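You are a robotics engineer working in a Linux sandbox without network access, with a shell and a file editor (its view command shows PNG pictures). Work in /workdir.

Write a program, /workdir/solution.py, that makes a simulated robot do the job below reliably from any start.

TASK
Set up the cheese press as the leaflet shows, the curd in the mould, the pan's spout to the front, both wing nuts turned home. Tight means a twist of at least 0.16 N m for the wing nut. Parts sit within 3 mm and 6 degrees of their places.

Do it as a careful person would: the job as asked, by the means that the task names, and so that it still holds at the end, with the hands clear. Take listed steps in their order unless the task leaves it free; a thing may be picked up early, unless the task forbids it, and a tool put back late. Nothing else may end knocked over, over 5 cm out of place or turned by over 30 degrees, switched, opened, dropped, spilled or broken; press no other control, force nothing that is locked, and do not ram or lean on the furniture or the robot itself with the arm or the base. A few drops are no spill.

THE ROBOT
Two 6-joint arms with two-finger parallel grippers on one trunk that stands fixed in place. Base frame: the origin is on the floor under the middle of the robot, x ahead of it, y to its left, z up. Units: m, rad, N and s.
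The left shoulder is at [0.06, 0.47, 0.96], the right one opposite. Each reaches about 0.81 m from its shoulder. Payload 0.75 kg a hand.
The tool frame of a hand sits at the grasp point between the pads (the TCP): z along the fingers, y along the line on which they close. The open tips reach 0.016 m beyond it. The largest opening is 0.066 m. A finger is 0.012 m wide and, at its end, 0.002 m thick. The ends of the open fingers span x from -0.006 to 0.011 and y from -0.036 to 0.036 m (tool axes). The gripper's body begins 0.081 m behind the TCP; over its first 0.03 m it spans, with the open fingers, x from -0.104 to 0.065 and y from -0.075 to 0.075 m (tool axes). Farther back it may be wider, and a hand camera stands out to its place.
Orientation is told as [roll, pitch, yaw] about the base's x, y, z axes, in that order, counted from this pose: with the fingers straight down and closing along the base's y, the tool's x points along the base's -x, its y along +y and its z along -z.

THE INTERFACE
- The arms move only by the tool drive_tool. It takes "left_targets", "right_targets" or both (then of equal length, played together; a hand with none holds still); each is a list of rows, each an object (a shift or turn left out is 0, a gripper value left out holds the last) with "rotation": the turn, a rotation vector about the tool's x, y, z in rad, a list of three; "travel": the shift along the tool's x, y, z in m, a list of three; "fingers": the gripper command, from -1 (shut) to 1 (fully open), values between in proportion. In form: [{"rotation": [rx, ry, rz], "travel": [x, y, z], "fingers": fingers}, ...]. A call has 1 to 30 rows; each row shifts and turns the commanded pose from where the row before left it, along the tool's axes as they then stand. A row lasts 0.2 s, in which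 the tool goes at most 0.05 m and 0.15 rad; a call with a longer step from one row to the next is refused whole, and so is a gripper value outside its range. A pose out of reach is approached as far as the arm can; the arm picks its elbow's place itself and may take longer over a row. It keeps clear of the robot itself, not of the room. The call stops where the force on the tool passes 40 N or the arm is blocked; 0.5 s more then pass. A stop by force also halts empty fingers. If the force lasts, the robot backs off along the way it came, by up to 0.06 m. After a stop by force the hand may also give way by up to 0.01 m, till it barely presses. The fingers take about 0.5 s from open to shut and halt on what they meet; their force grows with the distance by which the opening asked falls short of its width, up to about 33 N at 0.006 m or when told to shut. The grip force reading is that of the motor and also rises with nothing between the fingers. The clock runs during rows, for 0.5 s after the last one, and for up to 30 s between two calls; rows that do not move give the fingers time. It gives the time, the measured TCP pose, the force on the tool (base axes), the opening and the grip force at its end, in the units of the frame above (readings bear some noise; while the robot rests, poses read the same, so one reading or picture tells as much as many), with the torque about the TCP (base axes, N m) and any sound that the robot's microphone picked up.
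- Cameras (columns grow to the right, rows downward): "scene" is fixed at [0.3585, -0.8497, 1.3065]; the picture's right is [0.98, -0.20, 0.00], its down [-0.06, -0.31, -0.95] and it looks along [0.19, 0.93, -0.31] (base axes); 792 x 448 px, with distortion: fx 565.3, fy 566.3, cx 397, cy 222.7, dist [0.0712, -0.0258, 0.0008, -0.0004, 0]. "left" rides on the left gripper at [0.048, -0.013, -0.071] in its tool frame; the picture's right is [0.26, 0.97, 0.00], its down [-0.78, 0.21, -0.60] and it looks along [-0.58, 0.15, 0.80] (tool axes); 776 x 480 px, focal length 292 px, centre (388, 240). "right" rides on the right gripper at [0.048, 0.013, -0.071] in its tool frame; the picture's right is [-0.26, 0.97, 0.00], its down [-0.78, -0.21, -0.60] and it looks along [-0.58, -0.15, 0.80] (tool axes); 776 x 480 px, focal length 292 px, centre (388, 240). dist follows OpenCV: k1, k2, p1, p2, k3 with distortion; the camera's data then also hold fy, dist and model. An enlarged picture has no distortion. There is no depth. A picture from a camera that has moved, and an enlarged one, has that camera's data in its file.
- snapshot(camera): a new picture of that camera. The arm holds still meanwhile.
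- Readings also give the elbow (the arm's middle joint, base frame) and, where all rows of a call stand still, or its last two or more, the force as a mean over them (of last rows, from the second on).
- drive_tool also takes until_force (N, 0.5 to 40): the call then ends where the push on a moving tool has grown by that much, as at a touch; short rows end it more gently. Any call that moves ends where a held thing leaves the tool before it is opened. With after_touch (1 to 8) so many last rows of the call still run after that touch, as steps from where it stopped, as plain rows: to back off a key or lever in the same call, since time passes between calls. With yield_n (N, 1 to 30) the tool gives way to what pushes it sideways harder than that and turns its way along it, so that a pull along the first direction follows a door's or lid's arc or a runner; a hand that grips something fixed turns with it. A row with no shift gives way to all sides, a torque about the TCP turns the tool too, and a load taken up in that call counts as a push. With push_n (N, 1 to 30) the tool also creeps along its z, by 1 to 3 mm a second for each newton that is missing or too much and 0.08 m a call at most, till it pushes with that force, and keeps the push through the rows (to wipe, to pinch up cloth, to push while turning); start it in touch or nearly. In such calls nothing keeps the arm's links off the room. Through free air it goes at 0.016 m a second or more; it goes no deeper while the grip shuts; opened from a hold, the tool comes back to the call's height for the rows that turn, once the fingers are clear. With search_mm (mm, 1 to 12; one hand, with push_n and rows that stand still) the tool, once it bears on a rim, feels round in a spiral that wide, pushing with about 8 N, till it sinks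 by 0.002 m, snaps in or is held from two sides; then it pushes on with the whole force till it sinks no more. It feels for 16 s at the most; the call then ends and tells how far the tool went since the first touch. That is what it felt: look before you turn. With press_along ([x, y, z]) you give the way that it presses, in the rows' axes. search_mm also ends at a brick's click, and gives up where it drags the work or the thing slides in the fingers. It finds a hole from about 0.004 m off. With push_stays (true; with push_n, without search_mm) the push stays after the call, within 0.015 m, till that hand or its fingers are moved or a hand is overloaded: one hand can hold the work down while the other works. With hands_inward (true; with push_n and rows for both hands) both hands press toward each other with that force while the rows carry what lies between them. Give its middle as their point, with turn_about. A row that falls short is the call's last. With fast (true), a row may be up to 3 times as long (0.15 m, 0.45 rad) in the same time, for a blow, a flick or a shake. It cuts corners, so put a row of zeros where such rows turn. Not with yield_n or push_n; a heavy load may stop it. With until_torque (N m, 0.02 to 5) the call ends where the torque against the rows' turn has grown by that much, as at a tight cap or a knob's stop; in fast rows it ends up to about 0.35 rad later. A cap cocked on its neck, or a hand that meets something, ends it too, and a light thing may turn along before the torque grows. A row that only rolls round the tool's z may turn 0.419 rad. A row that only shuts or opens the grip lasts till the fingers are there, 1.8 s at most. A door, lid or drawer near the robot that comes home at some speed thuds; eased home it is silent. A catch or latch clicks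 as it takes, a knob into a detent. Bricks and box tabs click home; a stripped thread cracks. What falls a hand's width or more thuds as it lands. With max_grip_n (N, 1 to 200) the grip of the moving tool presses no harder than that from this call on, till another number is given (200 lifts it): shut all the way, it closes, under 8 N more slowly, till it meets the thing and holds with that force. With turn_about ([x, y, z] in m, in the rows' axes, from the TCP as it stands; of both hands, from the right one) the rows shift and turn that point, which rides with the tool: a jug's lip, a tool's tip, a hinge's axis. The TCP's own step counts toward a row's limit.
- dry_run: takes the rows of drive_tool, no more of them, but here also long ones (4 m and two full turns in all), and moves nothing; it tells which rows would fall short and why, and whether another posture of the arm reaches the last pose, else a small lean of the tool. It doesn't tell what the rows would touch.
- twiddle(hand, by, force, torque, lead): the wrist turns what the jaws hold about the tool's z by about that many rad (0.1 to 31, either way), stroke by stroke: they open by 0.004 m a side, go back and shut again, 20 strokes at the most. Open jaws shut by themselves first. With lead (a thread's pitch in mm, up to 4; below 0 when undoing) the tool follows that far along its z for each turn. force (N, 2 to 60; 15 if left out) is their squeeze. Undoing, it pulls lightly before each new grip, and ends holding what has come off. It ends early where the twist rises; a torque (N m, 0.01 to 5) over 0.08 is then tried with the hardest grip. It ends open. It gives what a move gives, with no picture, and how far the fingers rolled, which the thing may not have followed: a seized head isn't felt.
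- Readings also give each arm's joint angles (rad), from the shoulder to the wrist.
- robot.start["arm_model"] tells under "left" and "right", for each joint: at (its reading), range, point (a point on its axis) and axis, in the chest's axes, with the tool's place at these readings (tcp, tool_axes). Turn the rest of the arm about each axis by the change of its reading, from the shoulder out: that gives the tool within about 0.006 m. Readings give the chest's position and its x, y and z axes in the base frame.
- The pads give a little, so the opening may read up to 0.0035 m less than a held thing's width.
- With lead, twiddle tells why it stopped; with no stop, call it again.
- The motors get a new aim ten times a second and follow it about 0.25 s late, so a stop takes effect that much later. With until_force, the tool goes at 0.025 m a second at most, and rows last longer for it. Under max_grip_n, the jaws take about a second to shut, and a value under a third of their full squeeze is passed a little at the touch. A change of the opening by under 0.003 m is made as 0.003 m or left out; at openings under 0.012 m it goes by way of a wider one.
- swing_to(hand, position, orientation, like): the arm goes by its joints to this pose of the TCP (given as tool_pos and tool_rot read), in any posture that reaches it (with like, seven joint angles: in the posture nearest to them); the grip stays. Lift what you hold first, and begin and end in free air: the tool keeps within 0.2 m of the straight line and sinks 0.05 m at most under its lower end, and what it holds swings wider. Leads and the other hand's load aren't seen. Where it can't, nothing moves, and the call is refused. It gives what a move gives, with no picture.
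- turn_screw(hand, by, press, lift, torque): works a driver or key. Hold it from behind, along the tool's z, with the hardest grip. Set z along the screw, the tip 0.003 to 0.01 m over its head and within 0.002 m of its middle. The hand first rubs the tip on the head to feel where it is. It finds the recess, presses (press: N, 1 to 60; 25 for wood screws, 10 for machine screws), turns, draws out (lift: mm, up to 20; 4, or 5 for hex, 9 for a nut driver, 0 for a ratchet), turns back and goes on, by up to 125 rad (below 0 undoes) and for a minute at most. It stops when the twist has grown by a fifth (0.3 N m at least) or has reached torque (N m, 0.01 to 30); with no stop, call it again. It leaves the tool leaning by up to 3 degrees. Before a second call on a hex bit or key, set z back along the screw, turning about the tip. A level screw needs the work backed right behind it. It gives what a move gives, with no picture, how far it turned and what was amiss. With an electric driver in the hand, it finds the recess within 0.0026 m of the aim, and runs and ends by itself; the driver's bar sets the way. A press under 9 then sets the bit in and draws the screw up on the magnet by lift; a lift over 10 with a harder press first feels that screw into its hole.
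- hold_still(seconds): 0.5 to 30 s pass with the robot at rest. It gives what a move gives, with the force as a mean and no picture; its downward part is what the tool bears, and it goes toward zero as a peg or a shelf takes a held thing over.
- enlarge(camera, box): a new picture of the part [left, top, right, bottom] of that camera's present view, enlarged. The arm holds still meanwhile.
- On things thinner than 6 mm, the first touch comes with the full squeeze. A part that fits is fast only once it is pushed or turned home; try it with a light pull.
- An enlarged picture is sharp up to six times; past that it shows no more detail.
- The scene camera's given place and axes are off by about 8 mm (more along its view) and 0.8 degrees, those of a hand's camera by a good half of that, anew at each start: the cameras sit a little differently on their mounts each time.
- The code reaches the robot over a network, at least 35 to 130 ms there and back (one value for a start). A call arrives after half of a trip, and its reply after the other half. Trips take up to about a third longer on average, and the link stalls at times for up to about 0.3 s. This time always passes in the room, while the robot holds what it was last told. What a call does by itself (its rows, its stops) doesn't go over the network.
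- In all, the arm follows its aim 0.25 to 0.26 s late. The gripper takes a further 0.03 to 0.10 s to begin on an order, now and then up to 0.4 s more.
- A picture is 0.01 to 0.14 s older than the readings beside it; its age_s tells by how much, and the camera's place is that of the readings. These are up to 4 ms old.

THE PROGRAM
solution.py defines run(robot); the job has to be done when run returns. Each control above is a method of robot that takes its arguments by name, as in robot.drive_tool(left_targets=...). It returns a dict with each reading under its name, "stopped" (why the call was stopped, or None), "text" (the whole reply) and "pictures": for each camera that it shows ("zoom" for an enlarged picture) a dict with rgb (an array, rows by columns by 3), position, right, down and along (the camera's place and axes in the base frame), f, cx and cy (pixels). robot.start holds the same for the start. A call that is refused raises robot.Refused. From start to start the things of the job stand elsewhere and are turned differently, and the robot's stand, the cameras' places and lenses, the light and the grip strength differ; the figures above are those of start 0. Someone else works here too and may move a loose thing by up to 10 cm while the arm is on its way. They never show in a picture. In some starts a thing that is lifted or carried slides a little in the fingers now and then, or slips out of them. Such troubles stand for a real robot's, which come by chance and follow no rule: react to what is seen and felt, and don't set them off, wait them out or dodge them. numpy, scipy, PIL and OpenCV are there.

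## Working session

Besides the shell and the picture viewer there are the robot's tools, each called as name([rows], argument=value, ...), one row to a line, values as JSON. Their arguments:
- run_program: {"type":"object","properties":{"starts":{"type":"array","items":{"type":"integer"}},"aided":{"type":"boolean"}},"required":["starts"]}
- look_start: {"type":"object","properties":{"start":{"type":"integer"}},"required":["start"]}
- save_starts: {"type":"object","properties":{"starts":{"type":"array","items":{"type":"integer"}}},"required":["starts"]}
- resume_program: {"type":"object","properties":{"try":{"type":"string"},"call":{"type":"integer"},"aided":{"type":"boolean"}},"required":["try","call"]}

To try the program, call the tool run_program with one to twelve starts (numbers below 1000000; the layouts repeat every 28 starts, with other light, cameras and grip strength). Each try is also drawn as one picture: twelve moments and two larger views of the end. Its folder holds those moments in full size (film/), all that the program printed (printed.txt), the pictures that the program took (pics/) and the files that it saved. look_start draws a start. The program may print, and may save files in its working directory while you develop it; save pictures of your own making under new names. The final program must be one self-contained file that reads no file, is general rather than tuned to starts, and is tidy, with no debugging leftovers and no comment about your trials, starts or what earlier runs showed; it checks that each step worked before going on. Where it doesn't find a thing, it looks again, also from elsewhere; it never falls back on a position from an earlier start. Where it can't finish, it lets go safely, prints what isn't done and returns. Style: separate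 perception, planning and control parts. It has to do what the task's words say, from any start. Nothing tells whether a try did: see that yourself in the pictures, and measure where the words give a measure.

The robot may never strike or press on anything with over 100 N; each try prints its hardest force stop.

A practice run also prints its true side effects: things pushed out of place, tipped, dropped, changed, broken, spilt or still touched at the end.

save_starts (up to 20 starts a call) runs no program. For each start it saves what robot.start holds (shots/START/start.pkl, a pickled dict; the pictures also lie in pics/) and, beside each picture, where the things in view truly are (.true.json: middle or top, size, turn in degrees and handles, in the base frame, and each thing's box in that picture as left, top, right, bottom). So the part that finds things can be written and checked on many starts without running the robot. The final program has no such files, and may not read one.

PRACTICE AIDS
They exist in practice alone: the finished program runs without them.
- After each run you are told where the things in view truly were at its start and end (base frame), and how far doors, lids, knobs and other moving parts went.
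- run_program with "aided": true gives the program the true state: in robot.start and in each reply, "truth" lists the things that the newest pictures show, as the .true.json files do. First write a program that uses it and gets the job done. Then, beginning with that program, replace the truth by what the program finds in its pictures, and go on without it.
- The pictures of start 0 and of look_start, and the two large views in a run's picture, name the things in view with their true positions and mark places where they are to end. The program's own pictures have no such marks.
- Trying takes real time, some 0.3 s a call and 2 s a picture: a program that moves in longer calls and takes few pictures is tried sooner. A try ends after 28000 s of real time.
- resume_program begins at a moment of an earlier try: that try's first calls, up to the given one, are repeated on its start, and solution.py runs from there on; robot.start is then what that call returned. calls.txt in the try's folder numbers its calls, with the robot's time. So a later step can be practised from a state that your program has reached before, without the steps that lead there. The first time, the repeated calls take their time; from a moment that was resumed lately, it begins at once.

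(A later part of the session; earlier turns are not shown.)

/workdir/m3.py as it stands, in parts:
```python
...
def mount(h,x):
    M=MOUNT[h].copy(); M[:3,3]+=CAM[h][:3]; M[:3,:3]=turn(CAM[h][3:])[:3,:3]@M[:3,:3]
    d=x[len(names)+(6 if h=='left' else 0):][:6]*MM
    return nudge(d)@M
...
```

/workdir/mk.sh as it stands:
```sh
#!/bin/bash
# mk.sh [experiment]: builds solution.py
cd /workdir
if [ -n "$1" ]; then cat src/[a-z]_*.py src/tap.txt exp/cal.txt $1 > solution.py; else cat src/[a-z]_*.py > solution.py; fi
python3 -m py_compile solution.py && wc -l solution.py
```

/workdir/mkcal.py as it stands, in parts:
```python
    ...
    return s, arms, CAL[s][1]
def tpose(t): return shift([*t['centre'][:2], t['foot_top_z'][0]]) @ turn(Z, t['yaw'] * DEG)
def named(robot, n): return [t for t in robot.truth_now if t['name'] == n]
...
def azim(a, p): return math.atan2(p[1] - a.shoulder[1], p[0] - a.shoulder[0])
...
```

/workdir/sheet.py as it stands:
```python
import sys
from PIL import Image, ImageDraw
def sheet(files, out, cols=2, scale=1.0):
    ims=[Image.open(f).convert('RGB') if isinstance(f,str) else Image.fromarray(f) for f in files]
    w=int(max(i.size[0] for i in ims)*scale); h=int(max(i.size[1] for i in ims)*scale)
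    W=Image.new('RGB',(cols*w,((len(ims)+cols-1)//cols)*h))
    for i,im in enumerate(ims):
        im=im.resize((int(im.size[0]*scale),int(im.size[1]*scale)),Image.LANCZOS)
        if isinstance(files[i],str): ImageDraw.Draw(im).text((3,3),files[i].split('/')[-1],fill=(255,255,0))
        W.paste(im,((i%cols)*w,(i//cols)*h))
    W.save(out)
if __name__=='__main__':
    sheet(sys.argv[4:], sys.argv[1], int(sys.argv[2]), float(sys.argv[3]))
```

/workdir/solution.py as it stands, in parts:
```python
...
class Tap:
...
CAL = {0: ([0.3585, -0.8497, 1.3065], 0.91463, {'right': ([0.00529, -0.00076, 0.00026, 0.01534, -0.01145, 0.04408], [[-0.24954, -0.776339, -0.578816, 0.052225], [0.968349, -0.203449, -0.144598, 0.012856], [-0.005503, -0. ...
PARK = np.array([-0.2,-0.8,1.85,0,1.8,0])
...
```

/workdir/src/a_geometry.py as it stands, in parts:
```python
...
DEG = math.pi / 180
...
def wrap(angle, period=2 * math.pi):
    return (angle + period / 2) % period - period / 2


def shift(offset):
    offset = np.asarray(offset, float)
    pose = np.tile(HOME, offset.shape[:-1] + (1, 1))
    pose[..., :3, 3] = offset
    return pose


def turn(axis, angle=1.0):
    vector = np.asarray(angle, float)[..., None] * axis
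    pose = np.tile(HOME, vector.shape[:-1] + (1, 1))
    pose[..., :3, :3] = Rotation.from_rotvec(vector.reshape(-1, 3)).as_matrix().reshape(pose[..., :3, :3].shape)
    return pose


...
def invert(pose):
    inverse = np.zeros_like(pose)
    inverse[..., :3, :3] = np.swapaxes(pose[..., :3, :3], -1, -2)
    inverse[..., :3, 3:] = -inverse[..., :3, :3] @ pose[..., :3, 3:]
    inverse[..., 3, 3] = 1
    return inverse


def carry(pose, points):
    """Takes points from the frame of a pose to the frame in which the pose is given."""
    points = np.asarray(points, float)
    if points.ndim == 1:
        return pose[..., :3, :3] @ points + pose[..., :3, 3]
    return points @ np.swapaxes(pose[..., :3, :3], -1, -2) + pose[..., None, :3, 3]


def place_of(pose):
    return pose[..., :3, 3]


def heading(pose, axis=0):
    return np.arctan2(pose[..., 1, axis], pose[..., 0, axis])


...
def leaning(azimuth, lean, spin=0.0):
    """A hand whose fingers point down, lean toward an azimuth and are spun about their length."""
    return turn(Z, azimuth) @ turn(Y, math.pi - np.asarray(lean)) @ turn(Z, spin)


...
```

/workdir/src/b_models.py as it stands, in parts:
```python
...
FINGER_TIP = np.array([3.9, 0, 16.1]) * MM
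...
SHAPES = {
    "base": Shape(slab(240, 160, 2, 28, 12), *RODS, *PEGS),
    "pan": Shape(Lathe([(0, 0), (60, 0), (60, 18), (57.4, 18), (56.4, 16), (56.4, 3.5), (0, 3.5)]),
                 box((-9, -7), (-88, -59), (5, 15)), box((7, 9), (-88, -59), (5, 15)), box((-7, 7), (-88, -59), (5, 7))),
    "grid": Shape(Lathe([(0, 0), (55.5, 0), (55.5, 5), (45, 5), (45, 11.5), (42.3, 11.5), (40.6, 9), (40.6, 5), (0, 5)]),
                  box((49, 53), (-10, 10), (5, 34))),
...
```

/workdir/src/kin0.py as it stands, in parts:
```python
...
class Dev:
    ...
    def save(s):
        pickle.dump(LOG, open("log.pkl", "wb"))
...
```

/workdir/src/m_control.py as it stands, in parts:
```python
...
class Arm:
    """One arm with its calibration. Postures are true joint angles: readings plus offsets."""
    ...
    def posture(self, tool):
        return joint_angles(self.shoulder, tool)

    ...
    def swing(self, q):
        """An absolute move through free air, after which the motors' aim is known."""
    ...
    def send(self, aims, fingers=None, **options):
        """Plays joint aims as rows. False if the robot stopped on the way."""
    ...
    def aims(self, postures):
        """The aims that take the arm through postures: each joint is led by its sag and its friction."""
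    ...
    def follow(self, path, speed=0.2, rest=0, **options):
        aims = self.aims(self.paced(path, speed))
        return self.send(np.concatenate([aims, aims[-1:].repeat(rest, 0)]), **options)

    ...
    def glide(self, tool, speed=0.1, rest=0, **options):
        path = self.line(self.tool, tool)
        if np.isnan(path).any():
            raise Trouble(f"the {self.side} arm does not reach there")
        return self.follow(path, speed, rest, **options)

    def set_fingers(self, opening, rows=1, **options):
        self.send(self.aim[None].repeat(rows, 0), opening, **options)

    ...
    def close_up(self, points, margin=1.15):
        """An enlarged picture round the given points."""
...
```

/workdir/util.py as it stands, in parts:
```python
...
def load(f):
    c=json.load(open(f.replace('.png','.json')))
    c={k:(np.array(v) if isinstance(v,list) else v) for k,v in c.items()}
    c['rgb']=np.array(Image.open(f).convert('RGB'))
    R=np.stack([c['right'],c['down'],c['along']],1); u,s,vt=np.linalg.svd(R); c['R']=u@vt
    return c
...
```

run_program(starts=[7], aided=true)

```text
start 7: the program ran to its end; ended at 50 s after 38 calls; force stops 0; side effects: press nut0 is still touched; picture: runs/014_start7/film.png
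truly, at the start (base frame, m): press base middle [0.441, -0.012, 1.032], turned -6.0 degrees; drip pan middle [0.509, 0.42, 0.934], turned -88.0 degrees; draining grid middle [0.591, 0.206, 0.942], turned -139.0 degrees; cheese mould middle [0.404, 0.254, 0.962], turned 10.0 degrees; wrapped curd middle [0.378, 0.346, 0.952], turned -88.0 degrees; follower disc middle [0.315, 0.443, 0.937], turned -53.0 degrees; pusher block middle [0.33, -0.301, 0.957], turned 152.0 degrees; pressure bar middle [0.549, -0.325, 0.935], turned -87.0 degrees; press spring middle [0.318, -0.388, 0.935], turned -135.0 degrees; spring washer middle [0.465, -0.349, 0.935], turned -87.0 degrees; press spring middle [0.459, -0.173, 0.945], turned -163.0 degrees; spring washer middle [0.468, -0.414, 0.935], turned -87.0 degrees; wing nut middle [0.378, -0.313, 0.937], turned -87.0 degrees; wing nut middle [0.404, -0.489, 0.934], turned 21.0 degrees; press parts board middle [0.464, -0.329, 0.928], turned -87.0 degrees; dairy board middle [0.464, 0.333, 0.92], turned -88.0 degrees
truly, at the end (base frame, m): press base middle [0.441, -0.012, 1.032], turned -6.0 degrees; drip pan middle [0.509, 0.42, 0.934], turned -88.0 degrees; draining grid middle [0.591, 0.206, 0.942], turned -139.0 degrees; cheese mould middle [0.404, 0.254, 0.962], turned 10.0 degrees; wrapped curd middle [0.378, 0.346, 0.952], turned -88.0 degrees; follower disc middle [0.315, 0.443, 0.937], turned -53.0 degrees; pusher block middle [0.331, -0.305, 0.957], turned 150.0 degrees; pressure bar middle [0.549, -0.325, 0.935], turned -87.0 degrees; press spring middle [0.318, -0.388, 0.935], turned -135.0 degrees; spring washer middle [0.465, -0.349, 0.935], turned -87.0 degrees; press spring middle [0.459, -0.173, 0.945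], turned -163.0 degrees; spring washer middle [0.468, -0.414, 0.935], turned -87.0 degrees; wing nut middle [0.345, -0.002, 1.166], turned -31.0 degrees; wing nut middle [0.404, -0.489, 0.934], turned 21.0 degrees; dairy board middle [0.464, 0.333, 0.92], turned -88.0 degrees; press parts board middle [0.464, -0.329, 0.928], turned -87.0 degrees
truly, parts that move: jar cabinet right drawer slides from 0 (shut) to 424 (open) mm: 0 at the start, 0 to 0 on the way, 0 at the end; baking cabinet right drawer slides from 0 (shut) to 424 (open) mm: 0 at the start, 0 to 0 on the way, 0 at the end
curd [380.65 347.66 921.18] 0.624549992326046
curd [379.86 347.59 922.35] 0.43154239739065825
settle [ 0.08 -0.67  0.08]
down err [-0.83  0.51 -0.94] [0.8 0.1 2.6]
around # 12 [([0.378, 0.346, 0.952], -88.0, 0, [0.925, 0.98])]
width 0.058 2.8
width 0.0568 2.9
lifted # 15 [([0.379, 0.345, 1.01], -89.0, 0, [0.983, 1.038])]
put # 19 [([0.378, 0.346, 0.952], -88.0, 0, [0.925, 0.98])]
lean 35.0 [ 1.02  0.39  0.66 -0.    1.48  0.  ]
obs [-1.06 -0.28  1.75  0.2   0.67  0.04] [0.3  0.1  1.19]
nut [ 378.37 -312.12  923.72] 0.21771412952078423
nut [ 378.32 -312.11  923.78] 0.12827888582349747
settle [-0.68  0.67  0.3 ]
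width 0.0448 33.0
base [439.93 -11.75 914.47] 0.690594256267932
settle [ 1.13  0.87 -2.47]
hover # 37 [([0.346, -0.002, 1.166], -31.0, 0, [1.154, 1.179]), ([0.404, -0.489, 0.934], 21.0, 90, [0.925, 0.943])]
 # 38 [([0.441, -0.012, 1.032], -6.0, 0, [0.915, 1.15])]
n 38 aim [1.0314, 0.30638, 0.80281, -0.01212, 1.38351, -0.0198] [-1.03165, -0.2882, 1.72885, 0.12849, 0.68237, 0.01553] [[-0.00051, -0.81902, -0.57376, 0.01337], [-1.0, 0.00047, 0.00023, -0.0009], [8e-05, 0.57376, -0.81902, 0.02872], [0.0, 0.0, 0.0, 1.0]]
```

```bash
cd /workdir && python3 sheet.py /tmp/s.png 3 0.8 $(ls runs/014_start7/pics/*.png | grep -v 000_)
```

```text
(no output)
```

View /tmp/s.png

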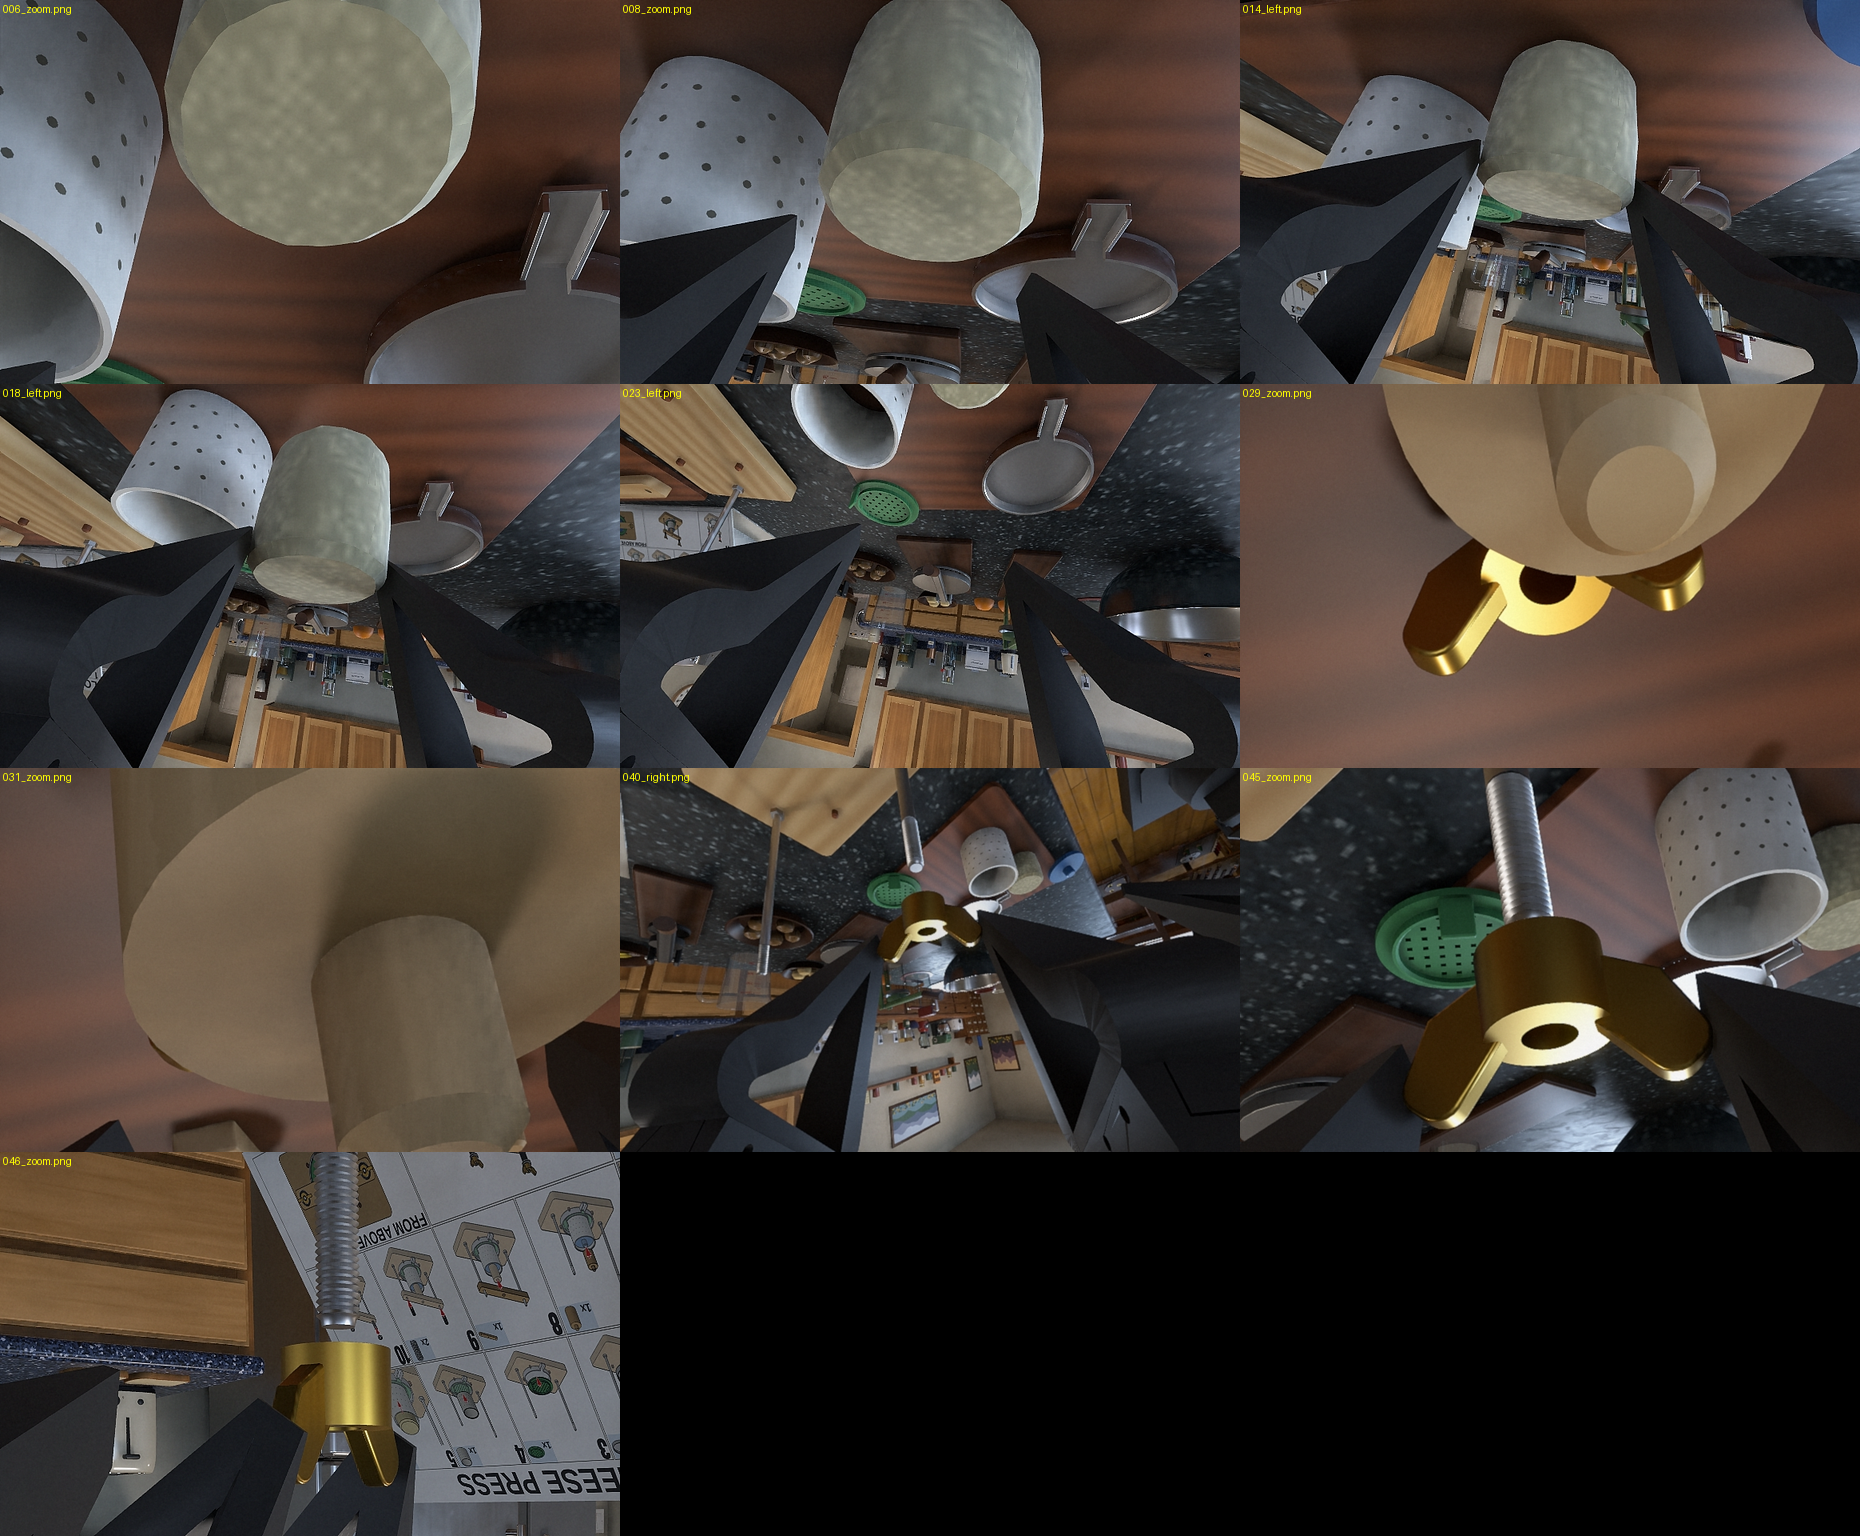

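```bash
cd /workdir && tail -8 runs/014_start7/calls.txt; cat > exp/e10.py <<'E'
def run(robot):
    robot = Tap(robot)
    try: main(robot)
    except Exception: _tb.print_exc(file=__import__('sys').stdout)
    robot.save()
def resumed(robot, s, aims):
    arms = {k: Arm(robot, k) for k in ('right', 'left')}
    for (k, a), aim in zip(arms.items(), aims):
        a.offsets, a.mount = map(np.array, CAL[s][2][k]); a.mount[:3,:3] = Rotation.from_matrix(a.mount[:3,:3]).as_matrix(); a.aim = np.array(aim)
    return arms['right'], arms['left']
def main(robot):
    R, L = resumed(robot, 7, ([1.0314, 0.30638, 0.80281, -0.01212, 1.38351, -0.0198], [-1.03165, -0.2882, 1.72885, 0.12849, 0.68237, 0.01553]))
    H = np.array([[-0.00051, -0.81902, -0.57376, 0.01337], [-1.0, 0.00047, 0.00023, -0.0009], [8e-05, 0.57376, -0.81902, 0.02872], [0.0, 0.0, 0.0, 1.0]])
    N = R.tool @ H; pts = np.r_[carry(N, SHAPES['nut'].corners), [place_of(N) - [0,0,.03]]]
    def look(tag):
        L.close_up(pts); n = [t for t in named(robot, 'wing nut') if t['centre'][2] > 1]
        print(tag, 'hand', (place_of(R.tool @ H) - place_of(N))*1e3, 'yaw %.1f' % (heading(R.tool @ H)/DEG), 'F', R.force, 'M', R.moment, R.stopped, [(t['centre'], t['yaw'], t['tilt'], t['foot_top_z']) for t in n], [(t['centre'], t['yaw']) for t in named(robot,'press base')], robot.last['text'].split('\n')[-1][:80])
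    for dz in (.005, .009, .013):
        R.glide(shift([0,0,-dz]) @ N @ invert(H), .02, rest=2); look('down %g' % dz)
    for a in (-15, -30):
        R.glide(shift([0,0,-.011]) @ N @ turn(Z, a*DEG) @ invert(H), .05, rest=2); look('turn %g' % a)
    R.glide(shift([0,0,-.002]) @ N @ turn(Z, -30*DEG) @ invert(H), .02, rest=2); look('pull')
    R.glide(shift([0,0,-.008]) @ N @ turn(Z, -30*DEG) @ invert(H), .02, rest=2); look('back')
    R.set_fingers(.06); look('open')
    R.glide(shift([0,0,.03]) @ R.tool, .05); look('away')
    print(R.aim.round(5).tolist(), N.round(5).tolist())
E
./mk.sh exp/e10.py
```

```text
31 43.0 s drive_tool
32 46.0 s drive_tool
33 46.0 s snapshot
34 47.9 s drive_tool
35 49.0 s drive_tool
36 50.2 s drive_tool
37 50.2 s enlarge
38 50.4 s enlarge
861 solution.py
```

resume_program(try="014_start7", call=36, aided=true)

```text
start 7: the program ran to its end; ended at 63 s after 16 calls; force stops 0; side effects: none; picture: runs/015_start7/film.png
truly, at the start (base frame, m): press base middle [0.441, -0.012, 1.032], turned -6.0 degrees; drip pan middle [0.509, 0.42, 0.934], turned -88.0 degrees; draining grid middle [0.591, 0.206, 0.942], turned -139.0 degrees; cheese mould middle [0.404, 0.254, 0.962], turned 10.0 degrees; wrapped curd middle [0.378, 0.346, 0.952], turned -88.0 degrees; follower disc middle [0.315, 0.443, 0.937], turned -53.0 degrees; pusher block middle [0.33, -0.301, 0.957], turned 152.0 degrees; pressure bar middle [0.549, -0.325, 0.935], turned -87.0 degrees; press spring middle [0.318, -0.388, 0.935], turned -135.0 degrees; spring washer middle [0.465, -0.349, 0.935], turned -87.0 degrees; press spring middle [0.459, -0.173, 0.945], turned -163.0 degrees; spring washer middle [0.468, -0.414, 0.935], turned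 -87.0 degrees; wing nut middle [0.378, -0.313, 0.937], turned -87.0 degrees; wing nut middle [0.404, -0.489, 0.934], turned 21.0 degrees; press parts board middle [0.464, -0.329, 0.928], turned -87.0 degrees; dairy board middle [0.464, 0.333, 0.92], turned -88.0 degrees
truly, at the end (base frame, m): press base middle [0.44, -0.011, 1.032], turned -7.0 degrees; drip pan middle [0.509, 0.42, 0.934], turned -88.0 degrees; draining grid middle [0.591, 0.206, 0.942], turned -139.0 degrees; cheese mould middle [0.404, 0.254, 0.962], turned 10.0 degrees; wrapped curd middle [0.378, 0.346, 0.952], turned -88.0 degrees; follower disc middle [0.315, 0.443, 0.937], turned -53.0 degrees; pusher block middle [0.331, -0.305, 0.957], turned 150.0 degrees; pressure bar middle [0.549, -0.325, 0.935], turned -87.0 degrees; press spring middle [0.318, -0.388, 0.935], turned -135.0 degrees; spring washer middle [0.465, -0.349, 0.935], turned -87.0 degrees; press spring middle [0.459, -0.173, 0.945], turned -163.0 degrees; spring washer middle [0.468, -0.414, 0.935], turned -87.0 degrees; wing nut middle [0.346, 0.0, 1.153], turned -62.0 degrees; wing nut middle [0.404, -0.489, 0.934], turned 21.0 degrees; dairy board middle [0.464, 0.333, 0.92], turned -88.0 degrees; press parts board middle [0.464, -0.329, 0.928], turned -87.0 degrees
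truly, parts that move: jar cabinet right drawer slides from 0 (shut) to 424 (open) mm: 0 at the start, 0 to 0 on the way, 0 at the end; baking cabinet right drawer slides from 0 (shut) to 424 (open) mm: 0 at the start, 0 to 0 on the way, 0 at the end
down 0.005 hand [ 0.59  1.15 -6.11] yaw -31.5 F [ 8.7 14.1  9.6] M [-0.17  0.15  0.02] None [([0.346, -0.001, 1.16], -31.0, 1, [1.148, 1.173])] [([0.441, -0.012, 1.032], -6.0)] chest axes: [[1.0, 0.0, 0.0], [0.0, 1.0, 0.0], [0.0, 0.0, 1.0]]
down 0.009 hand [  0.34   0.72 -10.94] yaw -31.4 F [ 8.1 15.1  9.6] M [-0.16  0.16  0.  ] None [([0.346, -0.002, 1.156], -31.0, 1, [1.143, 1.168])] [([0.441, -0.012, 1.032], -6.0)] chest axes: [[1.0, 0.0, 0.0], [0.0, 1.0, 0.0], [0.0, 0.0, 1.0]]
down 0.013 hand [  0.59   0.69 -13.62] yaw -31.5 F [ 8.8 15.4  9.6] M [-0.22  0.18  0.05] None [([0.346, -0.002, 1.153], -31.0, 0, [1.141, 1.165])] [([0.441, -0.012, 1.032], -6.0)] chest axes: [[1.0, 0.0, 0.0], [0.0, 1.0, 0.0], [0.0, 0.0, 1.0]]
turn -15 hand [  0.27   0.27 -13.91] yaw -46.9 F [-2.2 -7.5 -5. ] M [0.08 0.09 0.1 ] None [([0.346, -0.002, 1.153], -47.0, 0, [1.141, 1.165])] [([0.441, -0.012, 1.032], -6.0)] chest axes: [[1.0, 0.0, 0.0], [0.0, 1.0, 0.0], [0.0, 0.0, 1.0]]
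turn -30 hand [  0.43   0.15 -13.95] yaw -61.7 F [ -6.6 -15.7 -12.3] M [ 0.31 -0.03  0.15] None [([0.346, -0.002, 1.153], -62.0, 0, [1.141, 1.165])] [([0.441, -0.012, 1.032], -6.0)] chest axes: [[1.0, 0.0, 0.0], [0.0, 1.0, 0.0001], [0.0, -0.0001, 1.0]]
pull hand [  0.49   1.29 -13.2 ] yaw -62.4 F [ -6.7 -16.5 -19.7] M [ 0.41 -0.08  0.01] None [([0.346, 0.0, 1.153], -62.0, 0, [1.141, 1.166])] [([0.441, -0.011, 1.033], -6.0)] chest axes: [[1.0, 0.0, -0.0001], [0.0, 1.0, 0.0], [0.0001, 0.0, 1.0]]
back hand [ -0.04   1.71 -14.06] yaw -61.6 F [ 7.8 22.   8.3] M [-0.12  0.27 -0.06] None [([0.346, 0.0, 1.153], -62.0, 0, [1.141, 1.165])] [([0.44, -0.011, 1.032], -7.0)] chest axes: [[1.0, 0.0, -0.0001], [0.0, 1.0, -0.0001], [0.0001, 0.0001, 1.0]]
open hand [ 0.15 -0.03 -9.41] yaw -61.2 F [ 7.  16.8  9.7] M [-0.12  0.2   0.  ] None [([0.346, 0.0, 1.153], -62.0, 0, [1.141, 1.165])] [([0.44, -0.011, 1.032], -7.0)] chest axes: [[1.0, 0.0, 0.0], [0.0, 1.0, 0.0], [0.0, 0.0, 1.0]]
Traceback (most recent call last):
  File "solution.py", line 838, in run
    try: main(robot)
         ~~~~^^^^^^^
  File "solution.py", line 860, in main
    R.glide(shift([0,0,.03]) @ R.tool, .05); look('away')
    ~~~~~~~^^^^^^^^^^^^^^^^^^^^^^^^^^^^^^^^
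  File "solution.py", line 779, in glide
    raise Trouble(f"the {self.side} arm does not reach there")
<run_path>.Trouble: the right arm does not reach there
```

```bash
cd /workdir && python3 sheet.py /tmp/s.png 4 0.55 $(ls runs/015_start7/pics/*zoom.png | tail -8); python3 - <<'E'
import pickle
L=pickle.load(open('/workdir/runs/015_start7/log.pkl','rb'))
base=set(L[0]['text'].split('\n')); keys=lambda t:[l for l in t.split('\n') if not l.startswith(('left_','right_','chest','time_s'))]
for e in L:
    if e['name']=='drive_tool': print(e['n'],keys(e['text']))
E
```

```text
1 ["right joints allow a turn about the tool's z of: [2.967, -2.967]"]
3 ["right joints allow a turn about the tool's z of: [2.967, -2.967]"]
5 ["right joints allow a turn about the tool's z of: [2.967, -2.967]"]
7 ["right joints allow a turn about the tool's z of: [2.618, -3.316]"]
9 ["right joints allow a turn about the tool's z of: [2.443, -3.491]"]
11 ["right joints allow a turn about the tool's z of: [2.443, -3.491]"]
13 ["right joints allow a turn about the tool's z of: [2.443, -3.491]"]
15 ["right joints allow a turn about the tool's z of: [2.443, -3.491]"]
```

View /tmp/s.png

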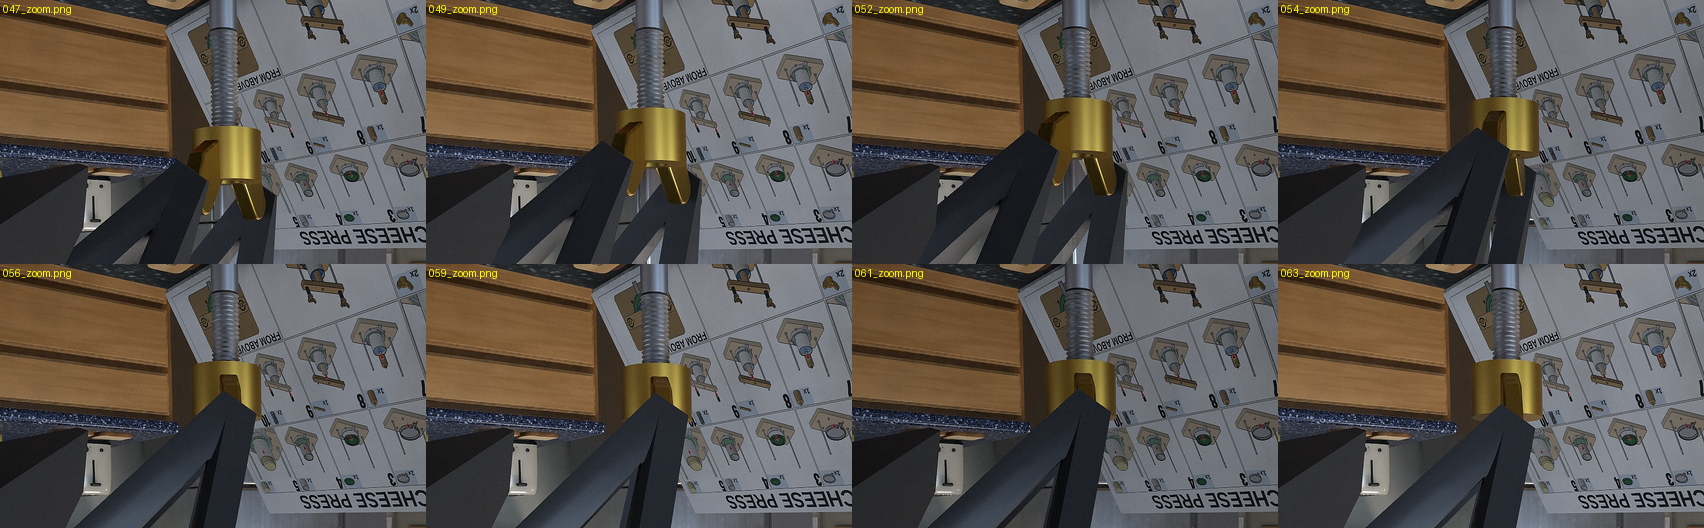

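```bash
cd /workdir && cat >> exp/cal.txt <<'E'
E
python3 - <<'E'
s=open('/workdir/mkcal.py').read()
s=s.replace("def tpose(t)","""def run(robot):
    robot = Tap(robot)
    try: main(robot)
    except Exception: _tb.print_exc(file=__import__('sys').stdout)
    robot.save()
def resumed(robot, s):
    arms = {k: Arm(robot, k) for k in ('right', 'left')}
    for k, a in arms.items():
        a.offsets, a.mount = map(np.array, CAL[s][2][k]); a.mount[:3,:3] = Rotation.from_matrix(a.mount[:3,:3]).as_matrix(); a.swing(a.q)
    return arms['right'], arms['left']
def tpose(t)""")
open('/workdir/mkcal.py','w').write(s)
E
python3 mkcal.py; tail -4 runs/015_start7/calls.txt; cat > exp/e11.py <<'E'
def main(robot):
    R, L = resumed(robot, 7)
    H = np.array([[-0.00051, -0.81902, -0.57376, 0.01337], [-1.0, 0.00047, 0.00023, -0.0009], [8e-05, 0.57376, -0.81902, 0.02872], [0.0, 0.0, 0.0, 1.0]])
    N = shift([0,0,-.0045]) @ R.tool @ H; c = place_of(N); pts = np.r_[carry(N, SHAPES['nut'].corners), [c - [0,0,.03], c + [0,0,.04]]]
    def look(tag, T=None):
        L.close_up(pts); n = [t for t in named(robot, 'wing nut') if t['centre'][2] > 1]
        print(tag, 'err', None if T is None else (place_of(R.tool) - place_of(T))*1e3, 'F', R.force, R.stopped, [(t['yaw'], t['tilt'], t['foot_top_z']) for t in n], [(t['centre'], t['yaw']) for t in named(robot,'press base')])
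    R.glide(R.tool @ shift([0,0,-.035]), .05); R.set_fingers(0)
    az = azim(R, c); O = leaning(az, 38*DEG, 0)
    def at(a, z, r=.0175): return shift(c + np.stack([r*np.cos(a), r*np.sin(a), 0*a + z], -1)) @ O @ shift(-FINGER_TIP + [0,0,.002])
    a0 = heading(N) + math.pi/2 + math.pi
    R.glide(at(np.array(a0), .04), .1); R.glide(at(np.array(a0), .0195), .05, rest=1); look('in', at(np.array(a0), .0195))
    z = .0195
    for k, (n, turns) in enumerate([(12, 1.25), (12, 1.25), (8, 2.25), (8, 2.25), (8, 2.25), (8, 2.25), (8,2.25), (8,2.25)]):
        s = np.arange(1, n*turns + 1) / n
        T = at(a0 - s*2*math.pi, z - .00125*s, .0175 + (.001 if n == 12 else .003)); a0 -= turns*2*math.pi; z -= .00125*turns
        R.send(R.aims(R.posture(T))); look('crank %d tip at %.0f z %.1f' % (k, wrap(a0)/DEG, (z-.0195)*1e3), T[-1])
    R.glide(R.tool @ shift([0,0,-.035]), .05); look('out')
E
./mk.sh exp/e11.py
```

```text
49 62.3 s drive_tool
50 62.3 s enlarge
51 63.3 s drive_tool
52 63.3 s enlarge
863 solution.py
```

resume_program(try="015_start7", call=51, aided=true)

```text
start 7: the program ran to its end; ended at 106 s after 25 calls; force stops 0; side effects: none; picture: runs/016_start7/film.png
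truly, at the start (base frame, m): press base middle [0.441, -0.012, 1.032], turned -6.0 degrees; drip pan middle [0.509, 0.42, 0.934], turned -88.0 degrees; draining grid middle [0.591, 0.206, 0.942], turned -139.0 degrees; cheese mould middle [0.404, 0.254, 0.962], turned 10.0 degrees; wrapped curd middle [0.378, 0.346, 0.952], turned -88.0 degrees; follower disc middle [0.315, 0.443, 0.937], turned -53.0 degrees; pusher block middle [0.33, -0.301, 0.957], turned 152.0 degrees; pressure bar middle [0.549, -0.325, 0.935], turned -87.0 degrees; press spring middle [0.318, -0.388, 0.935], turned -135.0 degrees; spring washer middle [0.465, -0.349, 0.935], turned -87.0 degrees; press spring middle [0.459, -0.173, 0.945], turned -163.0 degrees; spring washer middle [0.468, -0.414, 0.935], turned -87.0 degrees; wing nut middle [0.378, -0.313, 0.937], turned -87.0 degrees; wing nut middle [0.404, -0.489, 0.934], turned 21.0 degrees; press parts board middle [0.464, -0.329, 0.928], turned -87.0 degrees; dairy board middle [0.464, 0.333, 0.92], turned -88.0 degrees
truly, at the end (base frame, m): press base middle [0.41, 0.015, 1.032], turned 15.0 degrees; drip pan middle [0.509, 0.42, 0.934], turned -88.0 degrees; draining grid middle [0.591, 0.206, 0.942], turned -139.0 degrees; cheese mould middle [0.404, 0.254, 0.962], turned 10.0 degrees; wrapped curd middle [0.378, 0.346, 0.952], turned -88.0 degrees; follower disc middle [0.315, 0.443, 0.937], turned -53.0 degrees; pusher block middle [0.331, -0.305, 0.957], turned 150.0 degrees; pressure bar middle [0.549, -0.325, 0.935], turned -87.0 degrees; press spring middle [0.318, -0.388, 0.935], turned -135.0 degrees; spring washer middle [0.465, -0.349, 0.935], turned -87.0 degrees; press spring middle [0.459, -0.173, 0.945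], turned -163.0 degrees; spring washer middle [0.468, -0.414, 0.935], turned -87.0 degrees; wing nut middle [0.318, -0.009, 1.152], turned -126.0 degrees; wing nut middle [0.404, -0.489, 0.934], turned 21.0 degrees; dairy board middle [0.464, 0.333, 0.92], turned -88.0 degrees; press parts board middle [0.464, -0.329, 0.928], turned -87.0 degrees
truly, parts that move: baking cabinet left drawer slides from 0 (shut) to 424 (open) mm: 0 at the start, 0 to 0 on the way, 0 at the end
in err [ 0.26  1.05 -0.44] F [ 7.2 11.7  6.5] None [(-62.0, 0, [1.141, 1.165])] [([0.44, -0.011, 1.032], -7.0)]
crank 0 tip at 119 z -1.6 err [ 0.39 -1.2  -0.59] F [ -5.8 -10.8  -8.6] None [(-111.0, 0, [1.14, 1.165])] [([0.439, -0.01, 1.032], -6.0)]
crank 1 tip at 29 z -3.1 err [-24.19  12.74   0.96] F [ 1.4 14.8  9.2] None [(-144.0, 0, [1.14, 1.165])] [([0.426, 0.009, 1.033], 4.0)]
crank 2 tip at -61 z -5.9 err [-0.43  1.66 -1.04] F [ 9.5 10.3  7.8] None [(-114.0, 0, [1.14, 1.165])] [([0.41, 0.017, 1.032], 16.0)]
crank 3 tip at -151 z -8.8 err [ 6.28 -3.45 -1.3 ] F [-0.1 -5.  -1.4] None [(-116.0, 0, [1.14, 1.165])] [([0.41, 0.017, 1.032], 16.0)]
crank 4 tip at 119 z -11.6 err [ 6.26 -5.6   0.39] F [ -4.7 -12.1  -5.6] None [(-111.0, 0, [1.14, 1.165])] [([0.41, 0.017, 1.033], 16.0)]
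crank 5 tip at 29 z -14.4 err [ 0.75 -2.32  0.77] F [3.2 3.1 0.1] None [(-116.0, 0, [1.14, 1.165])] [([0.41, 0.017, 1.032], 16.0)]
crank 6 tip at -61 z -17.2 err [ 1.79  0.6  -1.18] F [ 7.4 11.3  6.6] None [(-122.0, 0, [1.14, 1.165])] [([0.41, 0.016, 1.032], 15.0)]
crank 7 tip at -151 z -20.0 err [ 6.9  -2.7  -0.75] F [ 0.8 -3.  -1.7] None [(-126.0, 0, [1.14, 1.165])] [([0.41, 0.015, 1.032], 15.0)]
out err None F [ 0.4  0.6 -4.3] None [(-126.0, 0, [1.14, 1.165])] [([0.41, 0.015, 1.032], 15.0)]
```

```bash
cd /workdir && python3 sheet.py /tmp/s.png 4 0.55 $(ls runs/016_start7/pics/*zoom.png | tail -10) runs/016_start7/film/* 2>&1 | tail -1; python3 sheet.py /tmp/s.png 4 0.55 $(ls runs/016_start7/pics/*zoom.png | tail -10)
```

```text
(no output)
```

View /tmp/s.png

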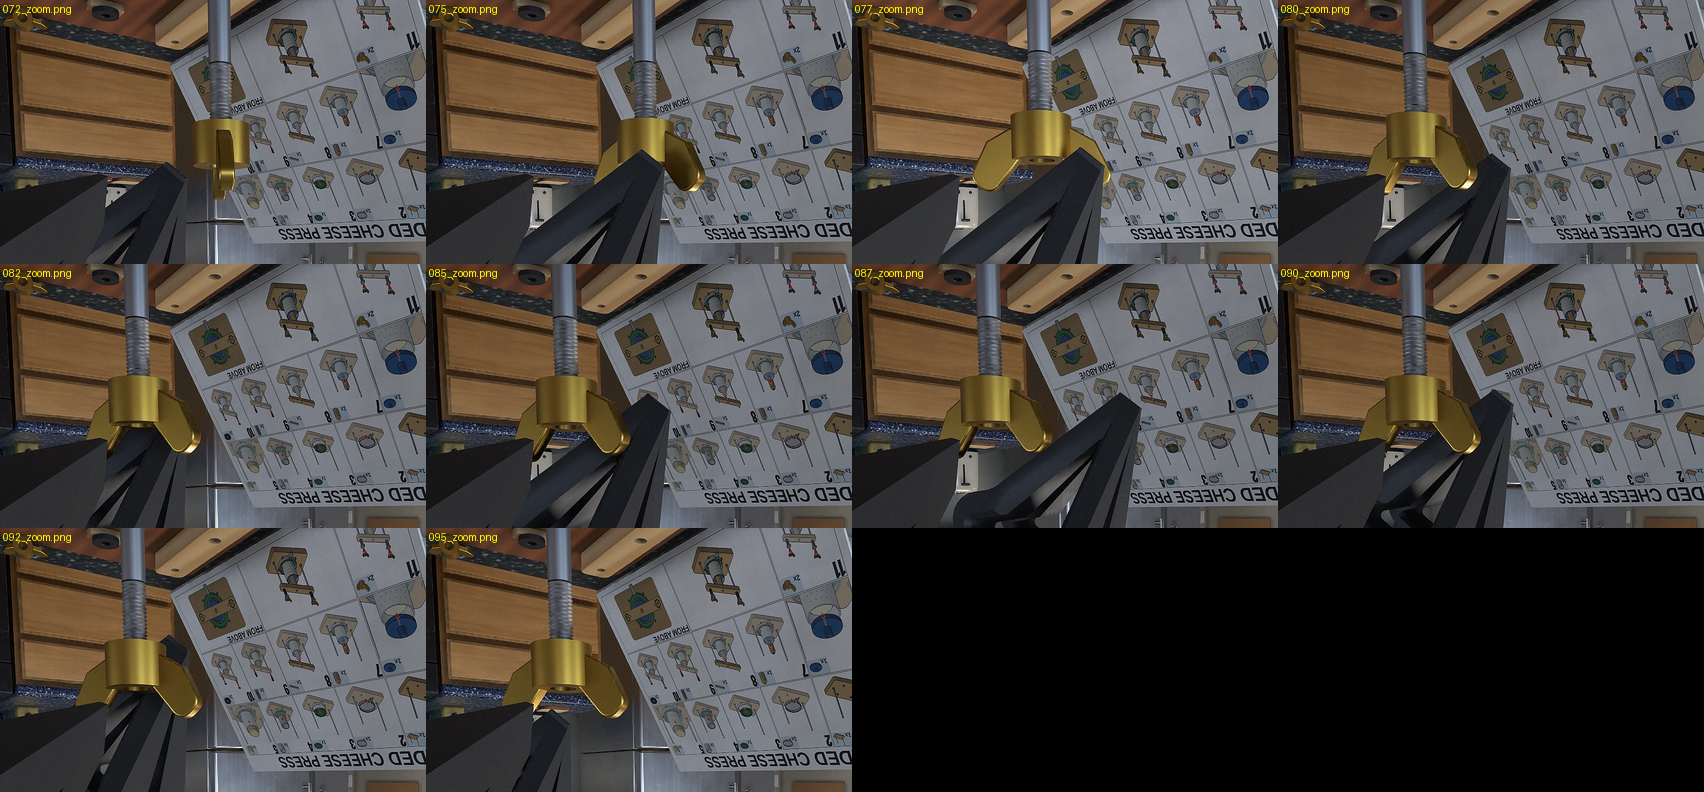

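```bash
cd /workdir && python3 - <<'E'
s=open('/workdir/exp/e11.py').read()
a=s.index("    z = .0195\n")
s=s[:a].replace(".0195",".017").replace("r=.0175","r=.019")+'''    z = .017
    for k in range(16):
        s = np.arange(1, 4) / 36
        T = at(a0 - s*2*math.pi, z - .00125*s); a0 -= 2*math.pi/12; z -= .00125/12
        R.send(R.aims(R.posture(np.r_[T, T[-1:]]))); look('tip at %.0f' % (wrap(a0)/DEG), T[-1])
'''
s=s.replace("'F', R.force, R.stopped,","")
open('/workdir/exp/e11.py','w').write(s)
E
./mk.sh exp/e11.py
```

```text
862 solution.py
```

resume_program(try="015_start7", call=51, aided=true)

```text
start 7: the program ran to its end; ended at 94 s after 39 calls; force stops 0; side effects: press nut0 is still touched; picture: runs/017_start7/film.png
truly, at the start (base frame, m): press base middle [0.441, -0.012, 1.032], turned -6.0 degrees; drip pan middle [0.509, 0.42, 0.934], turned -88.0 degrees; draining grid middle [0.591, 0.206, 0.942], turned -139.0 degrees; cheese mould middle [0.404, 0.254, 0.962], turned 10.0 degrees; wrapped curd middle [0.378, 0.346, 0.952], turned -88.0 degrees; follower disc middle [0.315, 0.443, 0.937], turned -53.0 degrees; pusher block middle [0.33, -0.301, 0.957], turned 152.0 degrees; pressure bar middle [0.549, -0.325, 0.935], turned -87.0 degrees; press spring middle [0.318, -0.388, 0.935], turned -135.0 degrees; spring washer middle [0.465, -0.349, 0.935], turned -87.0 degrees; press spring middle [0.459, -0.173, 0.945], turned -163.0 degrees; spring washer middle [0.468, -0.414, 0.935], turned -87.0 degrees; wing nut middle [0.378, -0.313, 0.937], turned -87.0 degrees; wing nut middle [0.404, -0.489, 0.934], turned 21.0 degrees; press parts board middle [0.464, -0.329, 0.928], turned -87.0 degrees; dairy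 board middle [0.464, 0.333, 0.92], turned -88.0 degrees
truly, at the end (base frame, m): press base middle [0.419, 0.017, 1.033], turned 10.0 degrees; drip pan middle [0.509, 0.42, 0.934], turned -88.0 degrees; draining grid middle [0.591, 0.206, 0.942], turned -139.0 degrees; cheese mould middle [0.404, 0.254, 0.962], turned 10.0 degrees; wrapped curd middle [0.378, 0.346, 0.952], turned -88.0 degrees; follower disc middle [0.315, 0.443, 0.937], turned -53.0 degrees; pusher block middle [0.331, -0.305, 0.957], turned 150.0 degrees; pressure bar middle [0.549, -0.325, 0.935], turned -87.0 degrees; press spring middle [0.318, -0.388, 0.935], turned -135.0 degrees; spring washer middle [0.465, -0.349, 0.935], turned -87.0 degrees; press spring middle [0.459, -0.173, 0.945], turned -163.0 degrees; spring washer middle [0.468, -0.414, 0.935], turned -87.0 degrees; wing nut middle [0.325, 0.001, 1.153], turned -131.0 degrees; wing nut middle [0.404, -0.489, 0.934], turned 21.0 degrees; dairy board middle [0.464, 0.333, 0.92], turned -88.0 degrees; baking cabinet left drawer middle [0.504, 0.078, 0.775], slid to 0.0 (shut 0.0, open 0.424)
truly, parts that move: baking cabinet left drawer slides from 0 (shut) to 424 (open) mm: 0 at the start, 0 to 0 on the way, 0 at the end
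in err [ 0.77  0.66 -1.15] [(-62.0, 0, [1.141, 1.165])] [([0.44, -0.011, 1.032], -7.0)]
tip at 179 err [ 0.33  0.2  -1.16] [(-62.0, 0, [1.141, 1.165])] [([0.44, -0.011, 1.032], -7.0)]
tip at 149 err [ 0.21 -0.04 -1.36] [(-62.0, 0, [1.141, 1.165])] [([0.44, -0.011, 1.032], -7.0)]
tip at 119 err [-3.97  1.57 -0.94] [(-76.0, 0, [1.141, 1.165])] [([0.44, -0.01, 1.032], -7.0)]
tip at 89 err [-5.5   2.92 -0.91] [(-100.0, 0, [1.14, 1.165])] [([0.44, -0.01, 1.032], -7.0)]
tip at 59 err [-10.43   5.88  -0.38] [(-113.0, 0, [1.14, 1.165])] [([0.44, -0.01, 1.032], -7.0)]
tip at 29 err [-13.53   9.87  -0.06] [(-129.0, 0, [1.14, 1.165])] [([0.44, -0.011, 1.033], -7.0)]
tip at -1 err [-16.68  11.33   2.37] [(-129.0, 2, [1.142, 1.168])] [([0.44, -0.014, 1.035], -7.0)]
tip at -31 err [-15.16   9.78   5.38] [(-130.0, 4, [1.143, 1.171])] [([0.439, -0.02, 1.037], -7.0)]
tip at -61 err [-9.69  5.88  7.98] [(-131.0, 7, [1.144, 1.174])] [([0.438, -0.025, 1.04], -7.0)]
tip at -91 err [-1.06  0.22  9.45] [(-131.0, 9, [1.145, 1.176])] [([0.438, -0.029, 1.042], -7.0)]
tip at -121 err [ 6.07 -4.04 10.12] [(-128.0, 9, [1.145, 1.176])] [([0.436, -0.025, 1.042], -4.0)]
tip at -151 err [2.09 0.77 7.91] [(-116.0, 7, [1.144, 1.174])] [([0.424, 0.0, 1.04], 8.0)]
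tip at 179 err [0.65 0.71 5.5 ] [(-114.0, 4, [1.143, 1.171])] [([0.42, 0.008, 1.037], 10.0)]
tip at 149 err [-4.37  3.67  2.3 ] [(-114.0, 1, [1.141, 1.167])] [([0.419, 0.014, 1.034], 10.0)]
tip at 119 err [-10.17   3.27   0.61] [(-121.0, 0, [1.14, 1.165])] [([0.419, 0.017, 1.032], 10.0)]
tip at 89 err [-15.4    6.04   1.94] [(-131.0, 0, [1.141, 1.165])] [([0.419, 0.017, 1.033], 10.0)]
```

```bash
cd /workdir && cat > exp/e12.py <<'E'
def main(robot):
    R, L = resumed(robot, 7)
    H = np.array([[-0.00051, -0.81902, -0.57376, 0.01337], [-1.0, 0.00047, 0.00023, -0.0009], [8e-05, 0.57376, -0.81902, 0.02872], [0.0, 0.0, 0.0, 1.0]])
    N = shift([0,0,-.0045]) @ R.tool @ H; c = place_of(N).copy(); pts = np.r_[carry(N, SHAPES['nut'].corners), [c - [0,0,.03], c + [0,0,.04]]]
    def look(tag, T=None, pic=True):
        e = None if T is None else np.r_[(place_of(R.tool) - place_of(T))*1e3, wrap(heading(R.tool,1)-heading(T,1))/DEG].round(1)
        if pic: R.close_up(pts)
        n = [t for t in named(robot, 'wing nut') if t['centre'][2] > 1]
        print(tag, e, 'w %.1f' % (R.opening*1e3), 'M', R.moment, R.stopped or '', *([[(t['yaw'], t['tilt'], t['foot_top_z'][0]) for t in n], [(t['centre'], t['yaw']) for t in named(robot,'press base')]] if pic else []))
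    R.glide(R.tool @ shift([0,0,-.035]), .05); R.set_fingers(.066)
    L.follow([PARK * L.mirror], .3)
    az = azim(R, c); lean = 55*DEG
    def at(a, z): return shift(c + [0,0,z]) @ leaning(a, lean, 0) @ shift(-FINGER_TIP + [0,0,.004])
    wing = heading(N); a = az + wrap(wing - az - .8, math.pi/2) + .8; print('az', az/DEG, 'start', a/DEG)
    kind = int(round((wing - a) / (math.pi/2))) % 2
    R.glide(at(az, .04), .1); R.glide(at(a, .018), .1)
    for k in range(36):
        z = .018 if kind else .008
        R.follow(R.posture(np.array([at(b, z) for b in np.linspace(heading(R.tool, 2), a, 12)[1:]])), .6, rest=1)
        R.set_fingers(0, 2); look('%d shut' % k, at(a, z), False) if k < 4 else 0
        c[2] -= .00125/4
        ok = R.follow(R.posture(np.array([at(b, z) for b in np.linspace(a, a - math.pi/2, 12)[1:]])), .07 if k < 2 else .14, rest=1, **({'until_torque': .25} if k > 7 else {}))
        look('%d turned' % k, at(a - math.pi/2, z), k % 4 == 3 or k < 2)
        R.set_fingers(.066, 1); kind = 1 - kind
        if not ok: break
    look('end')
E
./mk.sh exp/e12.py
```

```text
871 solution.py
```

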